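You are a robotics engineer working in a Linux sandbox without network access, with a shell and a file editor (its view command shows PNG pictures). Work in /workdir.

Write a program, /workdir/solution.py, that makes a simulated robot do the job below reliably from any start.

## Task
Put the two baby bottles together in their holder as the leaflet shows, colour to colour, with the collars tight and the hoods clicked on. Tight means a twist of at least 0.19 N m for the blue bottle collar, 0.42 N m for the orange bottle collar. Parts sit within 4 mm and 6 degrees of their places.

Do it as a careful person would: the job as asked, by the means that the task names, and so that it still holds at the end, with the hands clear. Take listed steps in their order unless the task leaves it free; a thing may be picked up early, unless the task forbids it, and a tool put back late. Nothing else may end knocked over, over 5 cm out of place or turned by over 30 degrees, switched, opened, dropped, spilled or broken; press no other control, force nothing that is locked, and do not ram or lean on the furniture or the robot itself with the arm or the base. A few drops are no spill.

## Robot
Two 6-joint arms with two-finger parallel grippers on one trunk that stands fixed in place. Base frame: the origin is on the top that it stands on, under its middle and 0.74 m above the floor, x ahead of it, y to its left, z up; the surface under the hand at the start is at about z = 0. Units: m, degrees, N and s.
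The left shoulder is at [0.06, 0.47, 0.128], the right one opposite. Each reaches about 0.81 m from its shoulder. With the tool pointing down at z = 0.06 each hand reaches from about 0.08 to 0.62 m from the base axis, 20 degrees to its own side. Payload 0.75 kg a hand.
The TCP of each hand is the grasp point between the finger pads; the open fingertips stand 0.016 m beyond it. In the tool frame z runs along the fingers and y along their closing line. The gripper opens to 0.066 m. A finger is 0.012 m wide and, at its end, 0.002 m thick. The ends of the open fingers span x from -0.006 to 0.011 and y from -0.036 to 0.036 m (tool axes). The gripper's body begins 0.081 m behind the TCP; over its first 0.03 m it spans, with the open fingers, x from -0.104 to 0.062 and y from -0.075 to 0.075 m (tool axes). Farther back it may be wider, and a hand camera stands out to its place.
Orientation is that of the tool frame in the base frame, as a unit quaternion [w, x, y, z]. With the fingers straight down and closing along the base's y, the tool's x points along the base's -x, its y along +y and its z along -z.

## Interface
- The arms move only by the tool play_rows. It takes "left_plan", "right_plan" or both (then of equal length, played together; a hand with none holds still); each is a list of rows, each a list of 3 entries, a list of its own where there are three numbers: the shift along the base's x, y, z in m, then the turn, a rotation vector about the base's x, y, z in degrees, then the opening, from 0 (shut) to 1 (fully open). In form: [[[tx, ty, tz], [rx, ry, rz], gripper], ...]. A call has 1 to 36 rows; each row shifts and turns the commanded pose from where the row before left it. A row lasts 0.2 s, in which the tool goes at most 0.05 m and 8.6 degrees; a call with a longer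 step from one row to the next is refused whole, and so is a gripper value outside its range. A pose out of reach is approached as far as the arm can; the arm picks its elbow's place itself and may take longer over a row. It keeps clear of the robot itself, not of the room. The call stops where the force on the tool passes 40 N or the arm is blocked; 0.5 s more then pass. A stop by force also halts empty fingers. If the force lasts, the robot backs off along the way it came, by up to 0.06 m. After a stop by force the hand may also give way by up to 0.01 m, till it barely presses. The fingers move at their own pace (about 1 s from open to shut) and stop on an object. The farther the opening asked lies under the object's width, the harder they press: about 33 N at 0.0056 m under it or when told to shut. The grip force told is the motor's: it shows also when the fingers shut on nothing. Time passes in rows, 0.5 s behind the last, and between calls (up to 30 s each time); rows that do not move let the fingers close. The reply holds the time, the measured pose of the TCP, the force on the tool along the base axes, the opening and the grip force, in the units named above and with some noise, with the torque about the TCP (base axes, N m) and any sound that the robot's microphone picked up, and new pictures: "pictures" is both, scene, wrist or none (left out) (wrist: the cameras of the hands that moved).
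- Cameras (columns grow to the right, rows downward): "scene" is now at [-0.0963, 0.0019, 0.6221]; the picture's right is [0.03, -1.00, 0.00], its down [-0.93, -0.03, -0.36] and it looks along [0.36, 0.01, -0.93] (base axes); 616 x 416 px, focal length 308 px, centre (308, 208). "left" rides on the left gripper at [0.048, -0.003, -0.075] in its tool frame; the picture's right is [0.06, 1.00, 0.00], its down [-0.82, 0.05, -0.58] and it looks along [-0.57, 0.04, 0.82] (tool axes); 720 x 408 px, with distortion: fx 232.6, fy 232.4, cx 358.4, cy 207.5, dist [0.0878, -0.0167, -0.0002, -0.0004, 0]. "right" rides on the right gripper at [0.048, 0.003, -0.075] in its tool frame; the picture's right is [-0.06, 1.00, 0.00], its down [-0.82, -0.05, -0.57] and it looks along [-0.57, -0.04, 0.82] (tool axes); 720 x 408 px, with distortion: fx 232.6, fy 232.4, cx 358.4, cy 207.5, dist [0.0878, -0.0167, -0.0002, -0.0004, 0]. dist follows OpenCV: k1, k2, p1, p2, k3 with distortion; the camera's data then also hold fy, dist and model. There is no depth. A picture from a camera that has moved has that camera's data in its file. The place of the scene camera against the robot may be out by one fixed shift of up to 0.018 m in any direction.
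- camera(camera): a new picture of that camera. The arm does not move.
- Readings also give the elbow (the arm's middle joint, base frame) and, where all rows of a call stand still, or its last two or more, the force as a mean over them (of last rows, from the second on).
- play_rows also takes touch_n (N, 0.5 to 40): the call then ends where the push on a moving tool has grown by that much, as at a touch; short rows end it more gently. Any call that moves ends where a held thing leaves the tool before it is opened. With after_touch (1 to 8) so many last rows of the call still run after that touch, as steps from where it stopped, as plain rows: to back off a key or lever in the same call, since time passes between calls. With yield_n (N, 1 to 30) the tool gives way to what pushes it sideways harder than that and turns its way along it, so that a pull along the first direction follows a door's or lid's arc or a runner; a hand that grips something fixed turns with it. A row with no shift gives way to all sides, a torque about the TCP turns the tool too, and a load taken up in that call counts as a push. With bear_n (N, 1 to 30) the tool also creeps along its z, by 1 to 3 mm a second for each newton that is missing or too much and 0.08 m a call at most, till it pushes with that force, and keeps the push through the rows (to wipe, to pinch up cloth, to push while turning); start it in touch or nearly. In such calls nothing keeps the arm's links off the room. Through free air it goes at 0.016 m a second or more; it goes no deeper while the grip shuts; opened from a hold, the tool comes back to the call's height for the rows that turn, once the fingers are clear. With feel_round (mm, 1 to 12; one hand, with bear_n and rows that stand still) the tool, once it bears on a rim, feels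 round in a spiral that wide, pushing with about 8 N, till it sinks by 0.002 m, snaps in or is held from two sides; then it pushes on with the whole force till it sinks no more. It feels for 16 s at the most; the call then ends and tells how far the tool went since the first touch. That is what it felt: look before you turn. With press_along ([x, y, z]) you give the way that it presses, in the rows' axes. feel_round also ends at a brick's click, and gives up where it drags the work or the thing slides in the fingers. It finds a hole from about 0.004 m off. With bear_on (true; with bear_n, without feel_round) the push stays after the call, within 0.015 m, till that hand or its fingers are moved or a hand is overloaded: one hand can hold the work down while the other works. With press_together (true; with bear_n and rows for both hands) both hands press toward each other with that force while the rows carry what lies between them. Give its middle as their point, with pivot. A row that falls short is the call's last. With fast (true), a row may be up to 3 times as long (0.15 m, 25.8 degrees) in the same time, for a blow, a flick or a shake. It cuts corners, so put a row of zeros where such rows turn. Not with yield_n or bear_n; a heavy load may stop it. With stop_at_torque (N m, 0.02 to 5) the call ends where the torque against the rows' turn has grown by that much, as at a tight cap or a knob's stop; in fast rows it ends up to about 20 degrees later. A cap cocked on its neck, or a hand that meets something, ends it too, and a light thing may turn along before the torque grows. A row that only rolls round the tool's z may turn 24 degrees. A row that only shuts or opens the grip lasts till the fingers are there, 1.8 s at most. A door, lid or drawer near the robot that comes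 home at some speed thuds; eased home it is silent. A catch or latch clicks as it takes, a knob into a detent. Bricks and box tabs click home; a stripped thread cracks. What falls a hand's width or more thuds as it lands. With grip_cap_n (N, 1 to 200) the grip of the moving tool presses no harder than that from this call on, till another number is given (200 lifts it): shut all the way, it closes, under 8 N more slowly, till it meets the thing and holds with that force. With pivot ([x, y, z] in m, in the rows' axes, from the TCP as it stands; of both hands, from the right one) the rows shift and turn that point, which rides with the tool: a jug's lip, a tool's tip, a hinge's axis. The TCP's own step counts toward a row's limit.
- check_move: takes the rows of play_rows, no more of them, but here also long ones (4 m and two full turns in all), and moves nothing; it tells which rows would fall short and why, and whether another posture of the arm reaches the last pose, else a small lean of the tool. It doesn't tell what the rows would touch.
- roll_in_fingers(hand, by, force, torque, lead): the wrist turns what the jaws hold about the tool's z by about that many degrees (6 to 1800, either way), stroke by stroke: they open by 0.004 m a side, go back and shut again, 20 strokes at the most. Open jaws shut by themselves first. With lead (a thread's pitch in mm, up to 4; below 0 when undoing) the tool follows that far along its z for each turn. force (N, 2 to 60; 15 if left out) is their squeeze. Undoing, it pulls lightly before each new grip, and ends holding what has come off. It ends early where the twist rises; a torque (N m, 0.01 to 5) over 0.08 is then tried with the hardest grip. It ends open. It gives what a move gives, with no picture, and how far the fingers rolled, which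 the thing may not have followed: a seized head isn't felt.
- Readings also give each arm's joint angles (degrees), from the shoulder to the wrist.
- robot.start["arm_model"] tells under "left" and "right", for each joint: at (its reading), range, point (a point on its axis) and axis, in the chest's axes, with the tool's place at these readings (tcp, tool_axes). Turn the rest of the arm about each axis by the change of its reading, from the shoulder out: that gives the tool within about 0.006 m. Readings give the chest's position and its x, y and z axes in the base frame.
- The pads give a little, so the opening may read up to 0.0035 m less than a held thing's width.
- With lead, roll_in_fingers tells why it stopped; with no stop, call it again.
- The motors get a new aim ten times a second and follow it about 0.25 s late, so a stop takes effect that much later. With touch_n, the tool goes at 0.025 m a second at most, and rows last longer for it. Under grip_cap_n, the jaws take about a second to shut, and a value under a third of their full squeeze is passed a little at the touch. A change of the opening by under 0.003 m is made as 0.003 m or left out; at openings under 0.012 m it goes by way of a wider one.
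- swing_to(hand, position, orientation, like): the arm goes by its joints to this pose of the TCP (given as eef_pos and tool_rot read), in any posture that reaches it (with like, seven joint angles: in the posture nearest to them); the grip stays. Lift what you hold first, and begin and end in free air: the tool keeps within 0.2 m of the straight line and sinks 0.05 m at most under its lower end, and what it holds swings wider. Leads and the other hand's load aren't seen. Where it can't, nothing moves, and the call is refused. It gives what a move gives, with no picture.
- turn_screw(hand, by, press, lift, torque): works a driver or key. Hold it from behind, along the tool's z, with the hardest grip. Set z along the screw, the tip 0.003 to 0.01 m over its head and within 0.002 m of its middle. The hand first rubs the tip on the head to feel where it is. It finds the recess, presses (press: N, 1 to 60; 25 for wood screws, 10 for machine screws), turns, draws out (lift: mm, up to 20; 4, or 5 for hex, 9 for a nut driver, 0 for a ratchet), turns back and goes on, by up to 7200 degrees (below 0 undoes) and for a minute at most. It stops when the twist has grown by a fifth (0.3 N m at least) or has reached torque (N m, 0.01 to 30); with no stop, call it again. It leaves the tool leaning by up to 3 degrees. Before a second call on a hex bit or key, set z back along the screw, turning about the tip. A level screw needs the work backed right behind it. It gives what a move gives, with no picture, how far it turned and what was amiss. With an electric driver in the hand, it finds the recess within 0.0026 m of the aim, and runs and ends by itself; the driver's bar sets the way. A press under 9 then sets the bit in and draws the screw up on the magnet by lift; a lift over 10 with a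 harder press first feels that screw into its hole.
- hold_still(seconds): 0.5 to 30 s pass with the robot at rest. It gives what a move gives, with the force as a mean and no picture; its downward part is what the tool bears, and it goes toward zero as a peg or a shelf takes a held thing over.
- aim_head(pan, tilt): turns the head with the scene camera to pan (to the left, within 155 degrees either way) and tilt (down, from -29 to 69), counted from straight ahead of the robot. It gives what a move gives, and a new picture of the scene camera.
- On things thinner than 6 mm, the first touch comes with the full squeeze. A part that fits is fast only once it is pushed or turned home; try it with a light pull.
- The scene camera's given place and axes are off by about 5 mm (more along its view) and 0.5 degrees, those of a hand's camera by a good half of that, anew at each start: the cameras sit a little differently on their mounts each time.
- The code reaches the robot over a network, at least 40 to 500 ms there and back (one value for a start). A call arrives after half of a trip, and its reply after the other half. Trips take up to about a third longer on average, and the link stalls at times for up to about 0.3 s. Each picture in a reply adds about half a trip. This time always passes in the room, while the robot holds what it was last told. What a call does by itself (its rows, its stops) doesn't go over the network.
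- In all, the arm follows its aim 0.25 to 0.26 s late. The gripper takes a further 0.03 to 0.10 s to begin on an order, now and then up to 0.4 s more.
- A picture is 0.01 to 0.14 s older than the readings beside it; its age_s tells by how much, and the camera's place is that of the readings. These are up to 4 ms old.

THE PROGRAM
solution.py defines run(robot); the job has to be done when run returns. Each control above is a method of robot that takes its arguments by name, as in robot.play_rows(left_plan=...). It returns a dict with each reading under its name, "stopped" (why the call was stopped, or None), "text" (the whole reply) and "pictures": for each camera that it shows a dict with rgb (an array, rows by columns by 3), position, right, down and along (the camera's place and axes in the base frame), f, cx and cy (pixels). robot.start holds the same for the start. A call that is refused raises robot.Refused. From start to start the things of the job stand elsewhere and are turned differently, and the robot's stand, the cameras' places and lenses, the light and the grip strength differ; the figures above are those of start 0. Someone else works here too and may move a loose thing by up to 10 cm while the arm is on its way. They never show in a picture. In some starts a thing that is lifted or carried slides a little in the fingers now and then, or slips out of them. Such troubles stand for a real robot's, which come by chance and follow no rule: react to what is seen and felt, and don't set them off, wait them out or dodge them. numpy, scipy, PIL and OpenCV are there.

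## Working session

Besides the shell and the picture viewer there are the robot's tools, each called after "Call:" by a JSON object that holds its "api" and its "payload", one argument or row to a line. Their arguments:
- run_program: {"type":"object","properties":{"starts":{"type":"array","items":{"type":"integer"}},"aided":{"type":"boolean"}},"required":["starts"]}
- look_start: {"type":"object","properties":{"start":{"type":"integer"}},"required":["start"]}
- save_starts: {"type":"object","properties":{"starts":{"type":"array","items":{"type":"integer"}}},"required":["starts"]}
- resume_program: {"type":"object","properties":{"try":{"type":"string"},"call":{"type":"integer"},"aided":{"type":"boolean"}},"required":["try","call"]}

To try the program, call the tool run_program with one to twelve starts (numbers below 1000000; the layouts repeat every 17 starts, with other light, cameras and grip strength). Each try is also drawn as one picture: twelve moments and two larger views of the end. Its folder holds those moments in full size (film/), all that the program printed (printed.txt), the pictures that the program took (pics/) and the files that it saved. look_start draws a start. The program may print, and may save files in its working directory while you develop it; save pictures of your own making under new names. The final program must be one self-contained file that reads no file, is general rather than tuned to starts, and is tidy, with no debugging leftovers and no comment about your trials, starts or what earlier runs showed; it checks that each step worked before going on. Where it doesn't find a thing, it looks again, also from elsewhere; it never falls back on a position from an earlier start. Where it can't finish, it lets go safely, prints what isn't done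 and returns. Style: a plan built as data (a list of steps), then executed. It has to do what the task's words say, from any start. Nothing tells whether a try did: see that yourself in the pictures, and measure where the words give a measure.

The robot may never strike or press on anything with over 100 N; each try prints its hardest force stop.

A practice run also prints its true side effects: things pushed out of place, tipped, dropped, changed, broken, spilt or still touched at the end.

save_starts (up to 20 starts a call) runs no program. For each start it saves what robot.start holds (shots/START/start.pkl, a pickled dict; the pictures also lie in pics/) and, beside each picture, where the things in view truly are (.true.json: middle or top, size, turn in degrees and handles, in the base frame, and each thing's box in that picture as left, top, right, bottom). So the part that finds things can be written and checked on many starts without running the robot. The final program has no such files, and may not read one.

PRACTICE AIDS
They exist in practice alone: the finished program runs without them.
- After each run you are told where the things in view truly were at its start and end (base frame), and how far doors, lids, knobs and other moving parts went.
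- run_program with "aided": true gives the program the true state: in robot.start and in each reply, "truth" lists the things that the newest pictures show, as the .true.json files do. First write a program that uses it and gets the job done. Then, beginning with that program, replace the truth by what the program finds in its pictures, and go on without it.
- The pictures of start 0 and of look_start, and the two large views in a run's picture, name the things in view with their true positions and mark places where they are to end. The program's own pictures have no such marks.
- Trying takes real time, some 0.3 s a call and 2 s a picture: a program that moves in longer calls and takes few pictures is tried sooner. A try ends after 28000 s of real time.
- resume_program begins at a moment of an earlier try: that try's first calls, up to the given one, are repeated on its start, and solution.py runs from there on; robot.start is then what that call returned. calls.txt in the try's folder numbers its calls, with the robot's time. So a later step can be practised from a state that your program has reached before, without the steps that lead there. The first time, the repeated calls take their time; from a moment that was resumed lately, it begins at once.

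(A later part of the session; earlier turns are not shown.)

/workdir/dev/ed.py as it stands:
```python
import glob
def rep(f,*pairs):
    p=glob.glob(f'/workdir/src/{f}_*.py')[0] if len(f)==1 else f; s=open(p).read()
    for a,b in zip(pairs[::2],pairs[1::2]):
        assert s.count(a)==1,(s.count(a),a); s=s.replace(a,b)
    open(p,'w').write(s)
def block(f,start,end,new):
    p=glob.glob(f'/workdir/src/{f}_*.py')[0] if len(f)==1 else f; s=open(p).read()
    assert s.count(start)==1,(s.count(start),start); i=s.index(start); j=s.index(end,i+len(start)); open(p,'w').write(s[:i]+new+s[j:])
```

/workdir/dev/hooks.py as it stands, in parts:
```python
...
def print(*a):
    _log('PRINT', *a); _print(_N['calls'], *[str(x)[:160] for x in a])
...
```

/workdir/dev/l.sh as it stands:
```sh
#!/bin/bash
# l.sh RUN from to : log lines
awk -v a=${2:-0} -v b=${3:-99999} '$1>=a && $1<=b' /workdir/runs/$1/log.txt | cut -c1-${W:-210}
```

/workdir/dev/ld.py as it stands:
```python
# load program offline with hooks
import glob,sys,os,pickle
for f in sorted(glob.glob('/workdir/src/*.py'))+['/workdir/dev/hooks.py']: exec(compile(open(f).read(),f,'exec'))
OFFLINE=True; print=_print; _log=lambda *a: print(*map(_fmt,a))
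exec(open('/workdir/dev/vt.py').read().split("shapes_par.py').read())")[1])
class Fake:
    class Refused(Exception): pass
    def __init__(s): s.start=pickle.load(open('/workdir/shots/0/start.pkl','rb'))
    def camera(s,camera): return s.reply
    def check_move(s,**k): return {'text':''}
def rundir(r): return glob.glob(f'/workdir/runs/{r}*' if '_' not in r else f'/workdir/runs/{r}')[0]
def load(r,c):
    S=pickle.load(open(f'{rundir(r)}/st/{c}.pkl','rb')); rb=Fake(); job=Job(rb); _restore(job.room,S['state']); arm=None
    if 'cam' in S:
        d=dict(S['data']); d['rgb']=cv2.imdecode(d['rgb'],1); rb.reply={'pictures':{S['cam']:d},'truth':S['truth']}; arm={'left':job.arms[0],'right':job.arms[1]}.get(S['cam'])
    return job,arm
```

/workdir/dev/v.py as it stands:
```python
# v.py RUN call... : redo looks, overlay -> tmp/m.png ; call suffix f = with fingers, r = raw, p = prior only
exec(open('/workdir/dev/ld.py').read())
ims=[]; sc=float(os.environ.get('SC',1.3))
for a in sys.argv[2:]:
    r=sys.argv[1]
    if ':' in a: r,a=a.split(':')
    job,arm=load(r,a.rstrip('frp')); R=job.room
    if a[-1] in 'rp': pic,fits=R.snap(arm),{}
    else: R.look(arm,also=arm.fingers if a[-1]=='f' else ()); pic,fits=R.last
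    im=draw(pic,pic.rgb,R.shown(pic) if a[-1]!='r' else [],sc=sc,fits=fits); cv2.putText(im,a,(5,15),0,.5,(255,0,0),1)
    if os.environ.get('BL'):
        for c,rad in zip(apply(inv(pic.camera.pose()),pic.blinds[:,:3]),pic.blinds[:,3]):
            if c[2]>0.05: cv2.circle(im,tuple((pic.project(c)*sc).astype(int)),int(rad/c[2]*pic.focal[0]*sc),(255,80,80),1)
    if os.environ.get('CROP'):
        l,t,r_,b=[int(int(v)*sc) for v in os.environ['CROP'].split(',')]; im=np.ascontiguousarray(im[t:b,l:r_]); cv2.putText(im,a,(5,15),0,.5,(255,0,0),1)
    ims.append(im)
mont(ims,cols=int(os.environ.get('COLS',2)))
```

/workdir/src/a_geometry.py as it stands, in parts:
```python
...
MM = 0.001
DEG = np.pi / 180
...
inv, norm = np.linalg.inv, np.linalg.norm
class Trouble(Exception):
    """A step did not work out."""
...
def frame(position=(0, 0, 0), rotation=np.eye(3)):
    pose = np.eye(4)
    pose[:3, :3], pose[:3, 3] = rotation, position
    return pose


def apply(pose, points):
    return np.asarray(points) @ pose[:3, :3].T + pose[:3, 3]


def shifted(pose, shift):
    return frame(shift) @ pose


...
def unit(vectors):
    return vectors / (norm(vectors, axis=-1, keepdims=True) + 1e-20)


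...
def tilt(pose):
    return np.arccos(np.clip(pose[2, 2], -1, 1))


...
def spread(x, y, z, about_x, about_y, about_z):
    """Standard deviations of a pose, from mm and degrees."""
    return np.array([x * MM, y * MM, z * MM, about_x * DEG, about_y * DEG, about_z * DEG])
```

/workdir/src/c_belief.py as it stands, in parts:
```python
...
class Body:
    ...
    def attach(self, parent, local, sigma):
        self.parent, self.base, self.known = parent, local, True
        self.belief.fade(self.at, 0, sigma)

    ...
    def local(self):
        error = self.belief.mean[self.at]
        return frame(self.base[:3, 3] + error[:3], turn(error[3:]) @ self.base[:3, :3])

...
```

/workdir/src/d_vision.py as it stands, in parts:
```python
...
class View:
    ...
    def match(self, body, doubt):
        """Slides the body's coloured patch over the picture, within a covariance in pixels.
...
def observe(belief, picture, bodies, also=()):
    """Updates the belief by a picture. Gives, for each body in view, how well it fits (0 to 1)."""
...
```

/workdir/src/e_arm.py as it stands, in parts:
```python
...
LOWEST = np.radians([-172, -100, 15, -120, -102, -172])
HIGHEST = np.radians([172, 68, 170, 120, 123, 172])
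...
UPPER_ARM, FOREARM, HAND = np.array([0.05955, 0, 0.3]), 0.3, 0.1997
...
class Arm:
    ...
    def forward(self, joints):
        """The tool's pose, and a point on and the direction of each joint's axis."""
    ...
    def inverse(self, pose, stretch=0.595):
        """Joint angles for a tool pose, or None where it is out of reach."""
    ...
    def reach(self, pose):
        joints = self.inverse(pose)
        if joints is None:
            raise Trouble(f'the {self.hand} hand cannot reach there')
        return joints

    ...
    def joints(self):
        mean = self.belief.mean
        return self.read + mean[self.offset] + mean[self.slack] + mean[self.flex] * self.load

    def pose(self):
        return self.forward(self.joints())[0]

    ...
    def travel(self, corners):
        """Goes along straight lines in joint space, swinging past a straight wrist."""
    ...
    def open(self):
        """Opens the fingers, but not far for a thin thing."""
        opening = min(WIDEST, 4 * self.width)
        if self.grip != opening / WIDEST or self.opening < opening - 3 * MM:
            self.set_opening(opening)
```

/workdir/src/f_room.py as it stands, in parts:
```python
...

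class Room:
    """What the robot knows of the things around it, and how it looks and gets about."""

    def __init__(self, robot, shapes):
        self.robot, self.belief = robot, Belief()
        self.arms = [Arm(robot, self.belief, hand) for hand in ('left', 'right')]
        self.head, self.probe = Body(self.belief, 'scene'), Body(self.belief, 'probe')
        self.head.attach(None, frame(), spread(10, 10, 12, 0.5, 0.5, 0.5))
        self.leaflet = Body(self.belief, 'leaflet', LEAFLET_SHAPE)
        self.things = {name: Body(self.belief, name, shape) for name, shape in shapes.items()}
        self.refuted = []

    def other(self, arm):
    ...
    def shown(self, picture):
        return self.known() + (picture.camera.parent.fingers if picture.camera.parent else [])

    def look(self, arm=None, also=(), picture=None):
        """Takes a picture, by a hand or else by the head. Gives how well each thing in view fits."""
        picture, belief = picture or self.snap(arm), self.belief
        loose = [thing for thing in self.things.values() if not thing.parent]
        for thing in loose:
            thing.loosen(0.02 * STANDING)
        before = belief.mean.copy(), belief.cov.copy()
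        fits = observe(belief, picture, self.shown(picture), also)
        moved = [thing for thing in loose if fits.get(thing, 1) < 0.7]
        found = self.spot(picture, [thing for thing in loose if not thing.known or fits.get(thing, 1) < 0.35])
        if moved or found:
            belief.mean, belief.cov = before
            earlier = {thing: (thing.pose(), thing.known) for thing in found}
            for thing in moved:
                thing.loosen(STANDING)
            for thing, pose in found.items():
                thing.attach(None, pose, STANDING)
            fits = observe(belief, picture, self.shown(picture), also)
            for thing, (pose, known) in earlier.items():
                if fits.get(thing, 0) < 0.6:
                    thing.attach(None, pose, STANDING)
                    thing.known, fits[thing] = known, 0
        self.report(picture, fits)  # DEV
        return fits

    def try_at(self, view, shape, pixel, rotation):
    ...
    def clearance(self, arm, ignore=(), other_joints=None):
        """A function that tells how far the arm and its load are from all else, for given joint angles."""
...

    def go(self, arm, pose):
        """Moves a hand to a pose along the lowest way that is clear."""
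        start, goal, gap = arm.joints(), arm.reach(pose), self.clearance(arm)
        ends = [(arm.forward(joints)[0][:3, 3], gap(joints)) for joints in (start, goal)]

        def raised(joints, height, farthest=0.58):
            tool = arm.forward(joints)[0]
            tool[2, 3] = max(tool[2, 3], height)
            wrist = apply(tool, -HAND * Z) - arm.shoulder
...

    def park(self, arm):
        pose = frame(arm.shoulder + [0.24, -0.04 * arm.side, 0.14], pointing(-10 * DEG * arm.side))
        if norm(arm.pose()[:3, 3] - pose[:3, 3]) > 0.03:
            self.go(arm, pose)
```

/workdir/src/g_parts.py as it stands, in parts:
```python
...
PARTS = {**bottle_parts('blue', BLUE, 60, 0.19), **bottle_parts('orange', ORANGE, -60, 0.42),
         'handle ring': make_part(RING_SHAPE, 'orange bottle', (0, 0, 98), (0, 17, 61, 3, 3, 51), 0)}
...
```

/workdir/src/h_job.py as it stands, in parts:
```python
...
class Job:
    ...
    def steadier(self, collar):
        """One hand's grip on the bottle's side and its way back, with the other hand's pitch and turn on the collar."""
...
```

```bash
cd /workdir; W=230 dev/l.sh 027_start11 538 600 | grep -v guess; echo; W=230 dev/l.sh 027_start13 345 375 | grep -v guess
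```

```text
538 look left n=8 bhood 0.92 [4.1, -1.0, 0.8] t3.7/7; oteat 0.93 [4.8, -1.8, -0.3] t0.6/0; ocoll 1.00 [4.7, -1.9, 0.5] t0.6/0; hring 1.00 [5.0, -2.2, -0.5] t0.2/0 yaw0.2 
539 confirm blue hood [-0.2, -1.5, 3.0] 2.243
539 STEP 15 click blue hood pics 136 t 1175 cpu 85.51
540 go left [0.173, 0.193, 0.198] ways [0.0] ends 0.01394 0.02158
542 look left n=8 bhood 0.96 [4.6, -1.3, 0.3] t3.0/7; bcoll 0.92 [5.4, -3.4, 1.2] t2.8/0 
544   settle 1 calls [0.174, 0.191, 0.186] miss [0.4, -0.6, 1.1]
545 press 4 [0.9, -4.4, 5.3] [0.1, -0.4, 0.7] 
546 press 7 [1.3, -4.7, 11.2] [0.035, -0.307, 0.42] 
547 press 10 [-0.6, 1.1, 7.5] [-0.31, -0.256, 0.469] 
548 press 13 [-0.6, 2.5, 11.8] [-0.366, -0.329, 0.358] 
549 press 16 [2.4, -5.6, 20.0] [-0.468, -0.578, 0.266] 
550 press 19 [1.9, -4.4, 20.3] [-0.483, -0.454, 0.162] 
551 press 22 [0.1, -2.3, 21.2] [-0.618, -0.179, 0.195] 
552 press 25 [1.5, -2.3, 25.4] [-0.593, -0.09, 0.116] 
553 press 28 [2.2, -6.3, 33.1] [-0.514, -0.299, 0.034] 
554 press 31 [1.4, -7.1, 34.8] [-0.601, -0.3, -0.047] 
555    !! ['stopped in row 3 (left hand): the force on the tool passed its limit at 40 N (the readings are from after the stop); the commanded pose is now the measured one']
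555 PRINT Trying to click the blue hood: stopped in row 3 (left hand): the force on the tool passed its limit at 40 N (the readings are from after the stop); the commanded pose is now the measured one
558 STEP 15 click blue hood pics 137 t 1203 cpu 86
559 go left [0.174, 0.19, 0.199] ways [0.0] ends 0.01009 0.02157
561 look left n=7 bhood 0.14 [7.6, -6.2, 1.3] t3.1/0 
562 look left n=8 bhood 0.85 [5.1, -1.4, -0.1] t1.1/0; bbott 0.67 
564   settle 1 calls [0.172, 0.194, 0.185] miss [-0.0, -0.2, 0.3]
565 press 4 [3.1, -4.4, 4.8] [-0.1, 0.9, -0.3] 
566 press 7 [0.9, -4.3, 6.4] [-0.024, 0.609, -0.461] 
567 press 10 [1.7, -5.2, 10.9] [-0.022, 0.696, -0.547] 
568 press 13 [1.1, -3.4, 12.9] [0.087, 0.692, -0.665] 
569 press 16 [0.8, -1.0, 16.5] [0.1, 0.8, -0.8] 
570    !! ['heard: snap']
570 press 19 [0.9, -5.1, 20.5] [-0.1, 1.0, -1.7] heard: snap
573 STEP 16 fit orange hood pics 139 t 1222 cpu 86.76
573 go left [0.3, 0.43, 0.268] ways [2.3, 2.3, 2.3, 1.2, 0.0] ends 0.02213 0.1672
575 look scene n=10 bhood 0.54; mug 0.62 
575 offer orange hood 0.7894 right pitch 20 goal None 0
576 go right [0.273, -0.236, 0.083] ways [0.0] ends 0.1686 0.02854
578 look right n=1 ohood 0.97 [3.7, -2.4, -0.1] t0.0/0 
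579   settle 1 calls [0.274, -0.235, 0.074] miss [-0.4, -0.3, 1.5]
581 look right n=1 ohood 0.97 [3.7, -2.4, -0.1] t0.0/0 
588   settle 7 calls [0.281, -0.229, 0.023] miss [-0.8, -0.0, 0.1]
589 closed orange hood 0.0469
591 go right [0.185, 0.045, 0.193] ways [0.0] ends 0.0587 0.01411
593 look right n=6 ohood 0.95 [4.9, -3.1, 0.3] t0.8/0; hring 1.00 [5.5, -1.9, -0.5] t0.4/0 yaw0.2 
594 go right [0.197, 0.081, 0.198] ways [5.0, 5.0, 5.0, 0.0] ends 0.01358 0.01127
596 look right n=8 ohood 0.91 [5.4, -3.0, 0.0] t0.5/0; ocoll 1.00 [5.5, -1.8, 0.6] t0.7/0; hring 1.00 [5.6, -2.1, -0.4] t0.5/0 yaw0.3 
598   settle 2 calls [0.197, 0.081, 0.191] miss [0.0, 0.7, 0.6]

345 go right [0.3, -0.43, 0.268] ways [0.9, 0.9, 0.9, 0.0] ends 0.0287 0.1672
348 look scene n=10 mug 0.65 
348 steadier 4.133 right 60 75 [10.0, -39.1, 85.0]
349 go right [0.166, 0.015, 0.085] ways [31.1, 25.2, 2.6, 4.2, 7.9, 16.3, 5.9, 5.9, 27.5, 27.5] ends 0.1668 0.01818
353 look right n=7 hring 0.97 [-0.7, 0.0, -0.6] t0.2/0 yaw0.3; obott 1.00 [-0.5, 0.5, -0.5] t0.1/0; ocoll 0.96 [-0.6, 0.4, 0.5] t0.1/0; oteat 0.93 [-0.6, -0.7, -0.4] t0.3/0; hold 0.84 [-0.5, -0.4, -0.1] t0.4/0 
355   settle 2 calls [0.167, 0.021, 0.082] miss [-0.2, -1.0, -1.4]
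357 look right n=2 hring 0.26 [-1.1, 4.5, -0.6] t0.2/0 yaw0.4; hold 0.46 [-1.1, 4.1, -0.1] t0.4/0 
358 look right n=3 hold 0.00 [-1.1, 4.1, -0.1] t0.4/0; bbott 0.00; bcoll 0.00 
358 PRINT Trying to tighten the orange collar: the orange bottle is not where it was
360 STEP 12 tighten orange collar pics 91 t 926.3 cpu 59.56
360 go right [0.3, -0.43, 0.268] ways [26.4, 15.5, 0.8, 0.7, 0.0, 6.3, 0.5, 0.5, 25.4, 25.4] ends 0.01614 0.1672
364 look scene n=10  
365 go left [0.166, 0.104, 0.214] ways [0.0] ends 0.1696 0.06231
367 look left n=9 bteat 1.00 [-0.5, -0.0, -0.5] t0.7/0; bcoll 0.89 [-0.4, -0.1, -0.4] t0.6/0; oteat 0.86 [-0.6, -0.4, -0.7] t0.1/0; ocoll 1.00 [-0.6, 0.5, 0.3] t0.1/0; hring 0.92 [-0.8, 0.3, -0.4] t0.1/0 yaw0.3; hold 0.66 
367 examined orange bottle 0.8571 [np.float64(0.1)]
367 go left [0.3, 0.43, 0.268] ways [0.0] ends 0.06322 0.1672
368 steadier 4.09 right 60 75 [10.0, -39.1, 85.0]
369 go right [0.165, 0.015, 0.085] ways [30.9, 25.5, 2.7, 3.9, 7.4, 15.3, 5.5, 5.5, 27.5, 27.5] ends 0.1674 0.01819
373 look right n=7 hring 1.00 [-0.5, -0.1, -0.7] t0.1/0 yaw0.2; obott 0.98 [-0.4, 0.2, -0.7] t0.1/0; ocoll 0.96 [-0.4, 0.2, 0.2] t0.0/0; oteat 0.97 [-0.3, -0.7, -0.7] t0.1/0; hold 0.89 [-0.2, -0.5, -0.2] t0.4/0 
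374   settle 1 calls [0.167, 0.021, 0.082] miss [1.4, -0.6, 1.0]
```

```bash
cd /workdir; export OMP_NUM_THREADS=1 OPENBLAS_NUM_THREADS=1; SC=1 COLS=2 python3 dev/v.py 027_start13 357p 357f 353f 377f 2>&1 | tail -4 | cut -c1-250; W=230 dev/l.sh 027_start13 374 382;  W=230 dev/l.sh 027_start11 518 538; grep -h "press.*snap" runs/02[567]*/log.txt | awk '{printf "%s ", $3}'
```

```text
    job,arm=load(r,a.rstrip('frp')); R=job.room
            ~~~~^^^^^^^^^^^^^^^^^^^
  File "<string>", line 13, in load
FileNotFoundError: [Errno 2] No such file or directory: '/workdir/runs/027_start13/st/377.pkl'
374   settle 1 calls [0.167, 0.021, 0.082] miss [1.4, -0.6, 1.0]
376 look right n=3 obott 0.75 [-0.4, 0.1, -0.8] t0.1/0; hring 0.72 [-0.5, -0.1, -0.7] t0.1/0 yaw0.3; hold 0.76 [-0.3, -0.6, -0.2] t0.4/0 
377   settle 1 calls [0.174, 0.058, 0.065] miss [0.8, 0.1, -0.6]
378 closed orange bottle 0.0528
378 go left [0.176, 0.065, 0.166] ways [22.3, 22.3, 22.3, 0.0] ends 0.168 0.0205
380 look left n=5 oteat 0.93 [-0.2, -0.7, -0.7] t0.1/0; ocoll 0.97 [-0.3, 0.1, -0.8] t0.1/0; hring 1.00 [-0.4, -0.1, -0.6] t0.2/0 yaw0.3 
381   settle 1 calls [0.176, 0.065, 0.139] miss [0.5, 0.2, 0.3]
382     guess handle ring 0.7 0.69 t0.1 /0 [-0.5, 0.3, -0.4]
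382     guess handle ring 0.7 0.69 t0.1 /0 [-0.5, 0.3, -0.4]
518 look left n=1 bhood 0.80 [5.1, -1.9, -0.1] t0.1/0 
519   settle 1 calls [0.305, 0.247, 0.022] miss [-0.6, 0.7, -1.1]
520 closed blue hood 0.0475
522 go left [0.153, 0.232, 0.191] ways [33.7, 20.4, 10.2, 0.0] ends 0.0468 0.01601
524     guess blue hood 0.3 0.82 t0.1 /0 [4.9, -1.5, 0.4]
524     guess blue hood 4 0.79 t0.2 /0 [4.8, -1.3, 0.7]
524 look left n=6 bhood 0.89 [4.9, -1.5, 0.4] t0.1/0 
525 go left [0.172, 0.197, 0.191] ways [2.0, 2.0, 2.0, 0.0] ends 0.02267 0.01301
527     guess blue hood 0.3 0.83 t0.1 /0 [5.2, -1.8, -0.8]
527     guess blue hood 4 0.84 t0.4 /0 [5.2, -1.7, -0.7]
527 look left n=7 bhood 0.88 [5.2, -1.8, -0.8] t0.1/0; bcoll 0.93 [5.6, -3.3, 0.3] t1.2/0 
528   settle 1 calls [0.173, 0.195, 0.184] miss [0.3, 0.4, 0.2]
529   settle 1 calls [0.173, 0.195, 0.154] miss [-0.5, 1.8, -0.3]
530     guess blue hood 0.3 0.74 t1.2 /1 [4.5, -2.1, -0.9]
530     guess blue hood 4 0.82 t1.0 /1 [4.3, -1.7, -0.2]
530     guess blue hood 8 0.82 t0.4 /1 [4.2, -1.6, -0.1]
530 look left n=8 bhood 0.87 [4.3, -1.7, -0.2] t1.0/1; oteat 0.97 [4.7, -1.8, -0.2] t0.6/0; ocoll 1.00 [4.6, -1.8, 0.5] t0.6/0; hring 0.97 [5.0, -2.2, -0.5] t0.2/0 yaw0.2 
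534   settle 4 calls [0.173, 0.195, 0.151] miss [0.5, 0.2, 0.0]
535 lower -2 left 0.9319 off [0.7, -1.5] 11.7
538 look left n=8 bhood 0.92 [4.1, -1.0, 0.8] t3.7/7; oteat 0.93 [4.8, -1.8, -0.3] t0.6/0; ocoll 1.00 [4.7, -1.9, 0.5] t0.6/0; hring 1.00 [5.0, -2.2, -0.5] t0.2/0 yaw0.2 
22 22 19 22 25 22 19 19 19 16 19 16 19 16 22 19 22 13 19 19 25 25 22 19 19 19 
```

View /workdir/tmp/m.png

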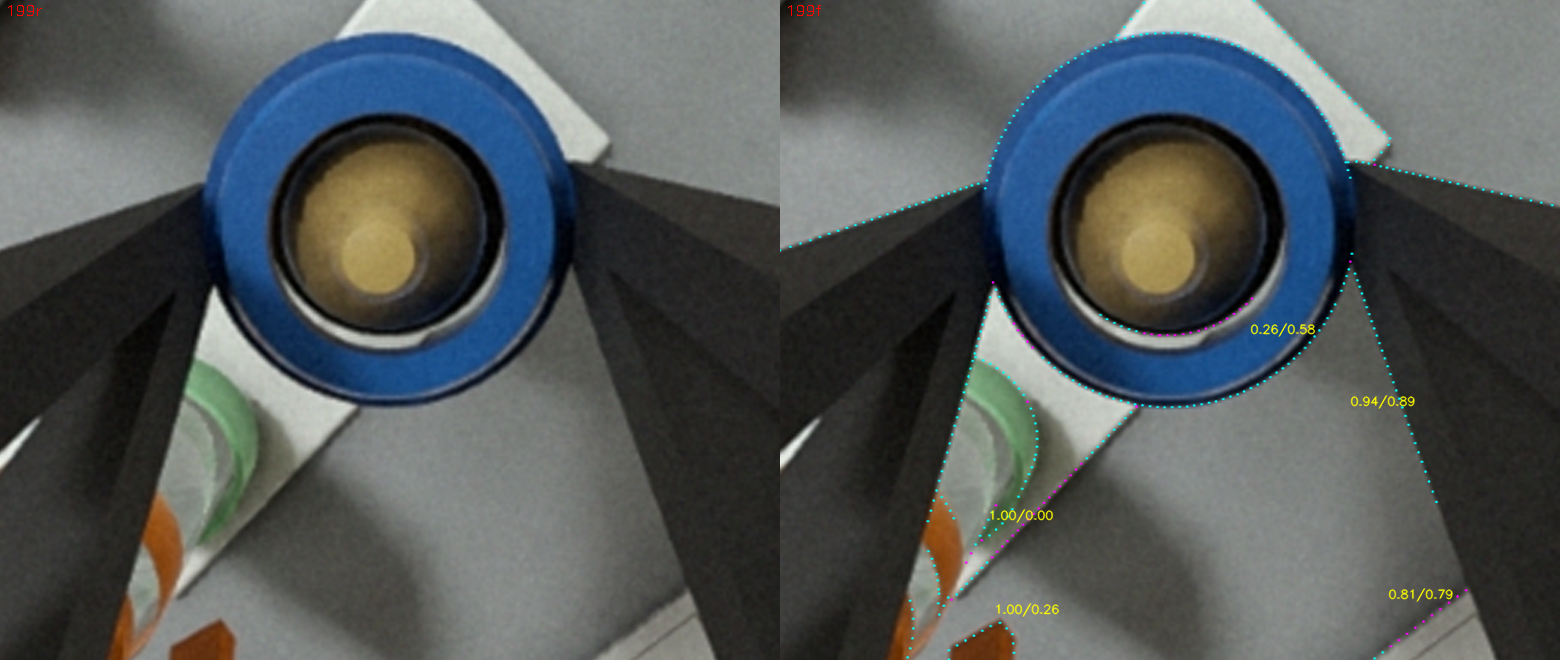

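```bash
cd /workdir; export OMP_NUM_THREADS=1 OPENBLAS_NUM_THREADS=1; SC=1 COLS=2 python3 dev/v.py 027_start13 357p 357f 353f 376f 2>&1 | tail -4 | cut -c1-250
```

```text
look right n=6 fing 0.85; fing 0.98; obott 0.70 [-0.4, 0.0, -0.5] t0.1/0; hring 0.72 [-0.6, -0.4, -0.6] t0.2/0 yaw0.4; ocoll 0.88 [-0.5, -0.0, 0.5] t0.0/0; hold 0.62 [-0.5, -0.8, -0.1] t0.4/0 
look right n=9 fing 0.86; fing 1.00; hring 0.97 [-0.7, -0.0, -0.6] t0.2/0 yaw0.2; obott 1.00 [-0.6, 0.5, -0.5] t0.1/0; ocoll 0.95 [-0.6, 0.4, 0.5] t0.1/0; oteat 0.93 [-0.7, -0.7, -0.4] t0.3/0; hold 0.84 [-0.5, -0.4, -0.1] t0.4/0 
look right n=5 fing 0.85; fing 0.98; obott 0.75 [-0.4, 0.0, -0.8] t0.1/0; hring 0.71 [-0.5, -0.2, -0.8] t0.1/0 yaw0.3; hold 0.76 [-0.3, -0.7, -0.2] t0.4/0 
```

View /workdir/tmp/m.png

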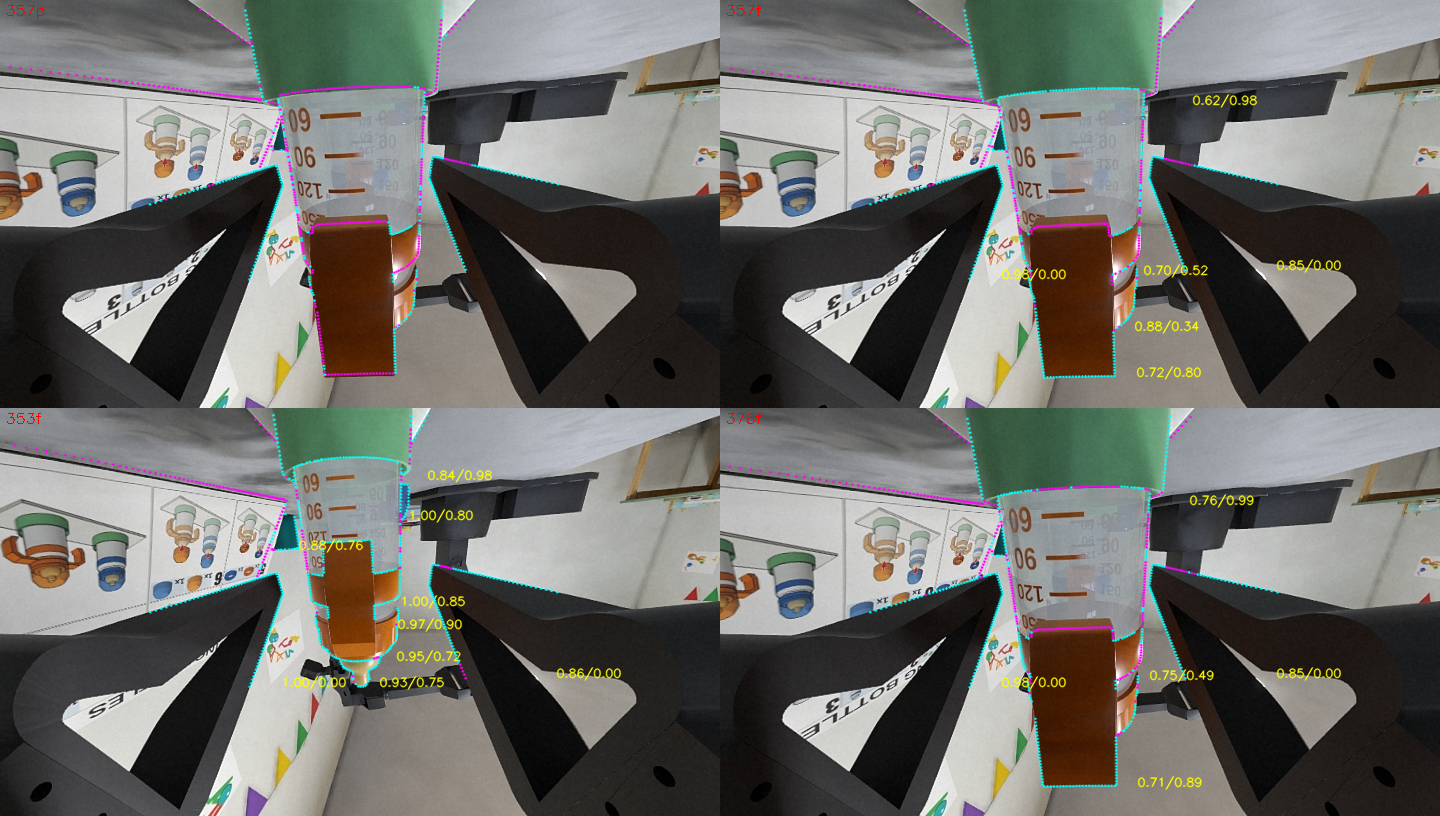

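```bash
cd /workdir; export OMP_NUM_THREADS=1 OPENBLAS_NUM_THREADS=1; cat > tmp/t.py <<'EOF'
import re,glob,collections
import numpy as np
D=collections.defaultdict(list)
for f in sorted(glob.glob('runs/02[567]*/log.txt')):
    step=''
    for l in open(f):
        if 'STEP' in l: step=l.split()[3]
        m=re.match(r'\d+ confirm \w+ (\w+) (\[.*\]) (\S+)',l)
        if m:
            v=eval(m[2]); D[step,m[1]].append((np.hypot(*v[:2]),v[2],float(m[3])))
for k,v in D.items():
    v=np.array(v); print(k,len(v),'xy',np.sort(v[:,0])[-3:].round(1),'z',np.sort(v[:,1])[[0,1,len(v)//2,-3,-2,-1]].round(1),'tilt',np.sort(v[:,2])[-4:].round(1))
exec(open('dev/ld.py').read())
for c in (538,542):
  for sig in (spread(1,1,2,2,2,3),spread(2,2,2,6,6,3),spread(3,3,3,10,10,3)):
    job,arm=load('027_start11',c); h=job.things['blue hood']; h.attach(h.parent,frame(PARTS[h.name].seat+1.3*MM*Z),sig)
    job.room.look(arm); print('   local',(h.local()[:3,3]-PARTS[h.name].seat)/MM,tilt(h.local())/DEG)
EOF
python3 tmp/t.py | cut -c1-150
```

```text
('fit', 'bottle') 32 xy [0.6 0.7 1.1] z [-0.6 -0.5  0.2  1.1  1.3  1.5] tilt [0.7 0.8 0.8 0.9]
('fit', 'ring') 15 xy [0.5 0.6 0.6] z [-1.1 -0.7 -0.3  0.1  0.2  0.2] tilt [0.5 0.6 0.7 0.7]
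('fit', 'teat') 28 xy [0.9 0.9 1.1] z [-0.5 -0.2  0.   0.6  0.7  0.8] tilt [0.5 0.5 0.5 0.7]
('fit', 'collar') 27 xy [1.1 1.1 2.5] z [3.4 6.3 8.  8.2 8.2 9.1] tilt [2.8 2.8 2.9 3. ]
('screw', 'collar') 29 xy [0.9 1.  1.5] z [-2.7 -1.5  0.1  0.8  1.1  1.3] tilt [3.  3.1 4.9 5.1]
('tighten', 'collar') 25 xy [0.2 0.2 0.4] z [-0.1 -0.1  0.   0.1  0.1  0.1] tilt [0.1 0.1 0.1 0.1]
('fit', 'hood') 26 xy [1.1 1.2 1.5] z [0.4 0.5 1.1 1.7 1.8 3. ] tilt [1.8 1.8 2.  2.2]
look left n=9 bhood 0.92 [4.1, -1.0, 0.8] t3.6/7; bcoll 0.61 [5.4, -3.2, 0.4] t1.6/0; oteat 0.93 [4.8, -1.8, -0.3] t0.6/0; ocoll 1.00 [4.7, -1.9, 0.5]
   local [-0.21 -1.48  2.95] 2.207254657016103
look left n=9 bhood 0.95 [4.3, -1.6, 0.1] t3.0/7; bcoll 0.62 [5.3, -3.0, 0.5] t1.3/0; oteat 0.93 [4.8, -1.8, -0.3] t0.6/0; ocoll 1.00 [4.7, -1.9, 0.5]
   local [-0.09 -2.65  2.28] 2.092911949171132
look left n=9 bhood 0.94 [4.3, -1.7, 0.1] t2.2/7; bcoll 0.60 [5.3, -3.0, 0.5] t1.2/0; oteat 0.93 [4.8, -1.8, -0.3] t0.6/0; ocoll 1.00 [4.7, -1.9, 0.5]
   local [-0.1  -3.23  2.25] 1.8012632506741293
look left n=8 bhood 0.97 [4.6, -1.4, 0.8] t4.7/7; bcoll 0.92 [5.4, -3.2, 0.5] t1.9/0 
   local [-0.   -1.4   2.96] 2.8477700393469587
look left n=9 bhood 0.99 [4.7, -1.6, 0.0] t6.5/7; bcoll 0.92 [5.4, -3.2, 0.6] t1.7/0; bbott 0.64 
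   local [ 0.13 -1.09  2.11] 4.863099730983617
look left n=9 bhood 0.99 [4.7, -1.5, 0.1] t6.7/7; bcoll 0.92 [5.4, -3.2, 0.6] t1.7/0; bbott 0.64 
   local [ 0.13 -1.    2.19] 5.100421781907108
```

```bash
cd /workdir; python3 - <<'EOF'
import re,glob
n=0
for f in sorted(glob.glob('runs/02[567]*/log.txt')):
    step=''
    for l in open(f):
        if 'STEP' in l: step=' '.join(l.split()[3:6])
        m=re.match(r'(\d+) go (\w+) (\[.*?\]) ways (\[.*\]) ends (.*)',l)
        if m:
            n+=1; w=eval(m[4])
            if min(w)>3: print(f[5:-8],m[1],step,m[2],m[3],min(w),w.index(min(w)),m[5])
print(n)
EOF
```

```text
025_start0 320 tighten blue collar left [0.123, 0.063, 0.085] 4.0 2 0.1665 0.02178
025_start0 352 tighten orange collar left [0.3, 0.43, 0.268] 8.9 2 0.02477 0.1672
025_start0 359 tighten orange collar right [0.125, -0.161, 0.085] 8.4 2 0.168 0.01817
025_start9 401 fit blue hood right [0.3, -0.43, 0.268] 3.7 2 0.01768 0.1672
026_start4 413 tighten orange collar right [0.19, 0.025, 0.085] 3.7 2 0.1672 0.01792
026_start5 376 tighten blue collar left [0.157, 0.098, 0.085] 5.5 2 0.1666 0.02172
026_start5 412 tighten orange collar left [0.3, 0.43, 0.268] 5.9 2 0.0263 0.1672
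026_start5 419 tighten orange collar right [0.173, -0.123, 0.085] 3.2 2 0.1676 0.01336
026_start5 466 align handle ring right [0.3, -0.43, 0.268] 4.7 2 0.01609 0.1672
026_start7 338 tighten blue collar left [0.171, 0.203, 0.086] 8.9 2 0.1693 0.01893
027_start10 329 tighten blue collar left [0.165, 0.166, 0.086] 11.5 2 0.1673 0.02193
027_start10 358 tighten orange collar left [0.3, 0.43, 0.268] 7.0 2 0.02715 0.1672
027_start10 365 tighten orange collar right [0.263, -0.034, 0.085] 3.3 2 0.1669 0.01793
027_start10 405 fit blue hood right [0.3, -0.43, 0.268] 3.5 0 0.01834 0.1672
027_start12 353 tighten blue collar left [0.208, 0.13, 0.086] 7.5 2 0.1704 0.02171
027_start12 386 tighten orange collar left [0.3, 0.43, 0.268] 4.6 2 0.02497 0.1672
027_start12 393 tighten orange collar right [0.281, -0.08, 0.086] 28.5 1 0.1667 0.01767
027_start12 396 tighten orange collar right [0.281, -0.08, 0.086] 28.6 1 0.1668 0.01768
027_start12 399 tighten orange collar right [0.281, -0.08, 0.086] 28.5 1 0.167 0.01768
027_start12 402 tighten orange collar right [0.281, -0.08, 0.086] 28.5 1 0.1671 0.01768
027_start14 316 tighten blue collar left [0.171, 0.108, 0.087] 7.9 2 0.1686 0.02191
027_start14 356 tighten orange collar right [0.153, -0.112, 0.085] 4.2 2 0.1688 0.01766
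027_start14 388 fit blue hood right [0.3, -0.43, 0.268] 4.5 2 0.01833 0.1672
027_start15 336 tighten blue collar left [0.187, 0.079, 0.087] 6.3 2 0.1646 0.02179
027_start15 372 tighten orange collar right [0.194, -0.144, 0.085] 4.0 2 0.1666 0.01827
027_start15 413 fit blue hood right [0.3, -0.43, 0.268] 4.2 2 0.01814 0.1672
027_start6 386 tighten blue collar left [0.19, 0.181, 0.086] 11.0 2 0.1685 0.02198
027_start6 422 tighten orange collar left [0.3, 0.43, 0.268] 10.0 2 0.02081 0.1672
027_start6 429 tighten orange collar right [0.16, -0.028, 0.085] 3.3 2 0.1681 0.0182
027_start8 317 tighten blue collar left [0.23, 0.168, 0.087] 9.5 2 0.1645 0.02193
027_start8 357 tighten orange collar left [0.3, 0.43, 0.268] 6.0 2 0.02677 0.1672
027_start8 396 fit blue hood right [0.3, -0.43, 0.268] 3.7 2 0.01501 0.1672
1039
```

```bash
cd /workdir; export OMP_NUM_THREADS=1 OPENBLAS_NUM_THREADS=1; cp -r src tmp/src_027; cat > tmp/e.py <<'EOF'
exec(open('dev/ed.py').read())
rep('f','''class Room:
    """What''','''def span(start, end):
    """How long a move of the joints is, with the inner ones counting more."""
    return abs(end - start) @ [2, 2, 2, 1, 1, 0.5]


def straightened(way, clear):
    if len(way) < 3:
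        return way
    onward = next((i for i in range(len(way) - 1, 1, -1) if clear(way[0], way[i])), 1)
    return way[:1] + straightened(way[onward:], clear)


def detour(arm, start, goal, clear, random):
    """Grows trees of clear moves from both ends till they meet. Gives the corners of that way, or None."""
    low = np.maximum(np.minimum(start, goal) - 35 * DEG, LOWEST)
    high = np.minimum(np.maximum(start, goal) + 35 * DEG, HIGHEST)
    own, other = [[start]], [[goal]]
    for _ in range(1000):
        own, other, target = other, own, random.uniform(low, high)
        way = min(own, key=lambda way: span(way[-1], target))
        corner = way[-1] + (target - way[-1]) * min(1, 60 * DEG / span(way[-1], target))
        if abs(corner[4]) > 18 * DEG and arm.inverse(arm.forward(corner)[0], 0.58) is not None and clear(way[-1], corner):
            own.append(way + [corner])
            rest = min(other, key=lambda way: span(way[-1], corner))
            if clear(corner, rest[-1]):
                return straightened((own[-1] + rest[::-1])[::1 if way[0] is start else -1], clear)
    return None


class Room:
    """What''',
"""        self.refuted = []
""","""        self.refuted, self.random = [], np.random.default_rng(0)
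""")
block('f','    def go(self, arm, pose):','    def park(self','''    def way(self, arm, start, goal):
        """The corners of a clear way between two joint positions: a plain, low one, or else a detour."""
        gap = self.clearance(arm)
        ends = [(arm.forward(joints)[0][:3, 3], gap(joints)) for joints in (start, goal)]

        def raised(joints, height, farthest=0.58):
            tool = arm.forward(joints)[0]
            tool[2, 3] = max(tool[2, 3], height)
            wrist = apply(tool, -HAND * Z) - arm.shoulder
            out = min(norm(wrist[:2]), np.sqrt(max(farthest ** 2 - wrist[2] ** 2, 0.04)))
            tool[:2, 3] += unit(wrist[:2]) * out - wrist[:2]
            found = arm.inverse(tool)
            return joints if found is None else found

        def shortfall(joints):
            place = arm.forward(joints)[0][:3, 3]
            return min(0.025, *[there - 2 * MM + 0.15 * norm(place - end) for end, there in ends]) - gap(joints)

        def clear(a, b):
            return all(shortfall(joints) <= allowed for joints in np.linspace(b, a, int(span(a, b) / (4 * DEG)) + 2))

        ways = [[start, goal]] + [[start, raised(start, z), raised(goal, z), goal] for z in (0.12, 0.16, 0.2, 0.24, 0.28)]
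        ways += [[start, raised(start, z), raised(start, z, out), raised(goal, z, out), raised(goal, z), goal]
                 for z in (0.22, 0.3) for out in (0.48, 0.4)]
        for allowed in (0, 6 * MM, 14 * MM):
            way = next((way for way in ways if all(map(clear, way, way[1:]))), None)
            if way or allowed and (way := detour(arm, start, goal, clear, self.random)):
                self.log('go', arm.hand, ends[1][0], 'allowed', allowed / MM, 'corners', len(way), 'detour' * all(way is not w for w in ways), 'ends', ends[0][1], ends[1][1])  # DEV
                return way[:1] + [b for a, b in zip(way, way[1:]) if span(a, b) > 1e-6 or b is goal]
        raise Trouble(f'no clear way for the {arm.hand} hand')

    def go(self, arm, pose):
        arm.travel(self.way(arm, arm.joints(), arm.reach(pose)))

''')
rep('f',"""        before = belief.mean.copy(), belief.cov.copy()
        fits = observe(belief, picture, self.shown(picture), also)
""","""        before = belief.mean.copy(), belief.cov.copy()
        fits = observe(belief, picture, self.shown(picture), also)
        unmoved = belief.mean, belief.cov, fits
""","""                    thing.known, fits[thing] = known, 0
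""","""                    thing.known, fits[thing] = known, 0
            if not found and sum(fits.values()) < sum(unmoved[2].values()):
                belief.mean, belief.cov, fits = unmoved
""")
EOF
python3 tmp/e.py; cat > tmp/t.py <<'EOF'
exec(open('dev/ld.py').read())
import time
for r,c,n in (('027_start12',392,'orange'),('027_start10',328,'blue'),('027_start6',385,'blue'),('027_start8',316,'blue')):
    job,_=load(r,c); job.room.look(); collar=job.things[n+' collar']
    helper,grip,back,*_=job.steadier(collar); t=time.time()
    w=job.room.way(helper,helper.joints(),helper.reach(shifted(collar.parent.pose()@grip,back)))
    print(time.time()-t)
    for q in w: print(np.degrees(q).round(), helper.forward(q)[0][:3,3])
EOF
python3 tmp/t.py | cut -c1-150
```

```text
look scene n=10 mug 0.61 
steadier 8.434 right 60 75 [10.0, -18.0, 100.0]
go right [0.281, -0.08, 0.086] allowed 6 corners 3 detour ends 0.1667 0.01767
0.6514225006103516
[ 10. -21. 104.   0.  97.  -0.] [ 0.3  -0.43  0.27]
[ 34.  11. 126. -75. -75.  39.] [ 0.28 -0.1   0.19]
[ 36.  24. 120. -85. -69.  37.] [ 0.28 -0.08  0.09]
look scene n=9 bbott 0.64 
steadier 4.604 left -60 65 [28.0, 128.6, 80.0]
go left [0.165, 0.166, 0.086] allowed 6 corners 3 detour ends 0.1673 0.02193
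0.8341093063354492
[  9. -21. 104.  -0.  97.  -1.] [0.3  0.43 0.27]
[ 67. -16. 136. -13. 100. -12.] [0.14 0.39 0.14]
[ 65. -12. 163. -17. -36.   8.] [0.17 0.17 0.09]
look scene n=10  
steadier 5.663 left -30 65 [35.0, 120.7, 65.0]
go left [0.19, 0.181, 0.086] allowed 6 corners 3 detour ends 0.1685 0.02198
0.636066198348999
[ 10. -22. 104.  -0.  98.  -1.] [0.3  0.43 0.27]
[ 54. -20. 123.   5.  94. -20.] [0.16 0.31 0.17]
[ 70. -13. 164.  10. -36.  -5.] [0.19 0.18 0.09]
look scene n=10  
steadier 5.717 left -110 65 [35.0, 117.1, 65.0]
go left [0.23, 0.168, 0.087] allowed 6 corners 3 detour ends 0.1645 0.02193
0.9097559452056885
[  9. -21. 104.  -0.  97.  -1.] [0.3  0.43 0.27]
[ 76. -29. 115. -25. 110.  -7.] [0.17 0.34 0.26]
[ 55.  -7. 158. -18. -36.  10.] [0.23 0.17 0.09]
```

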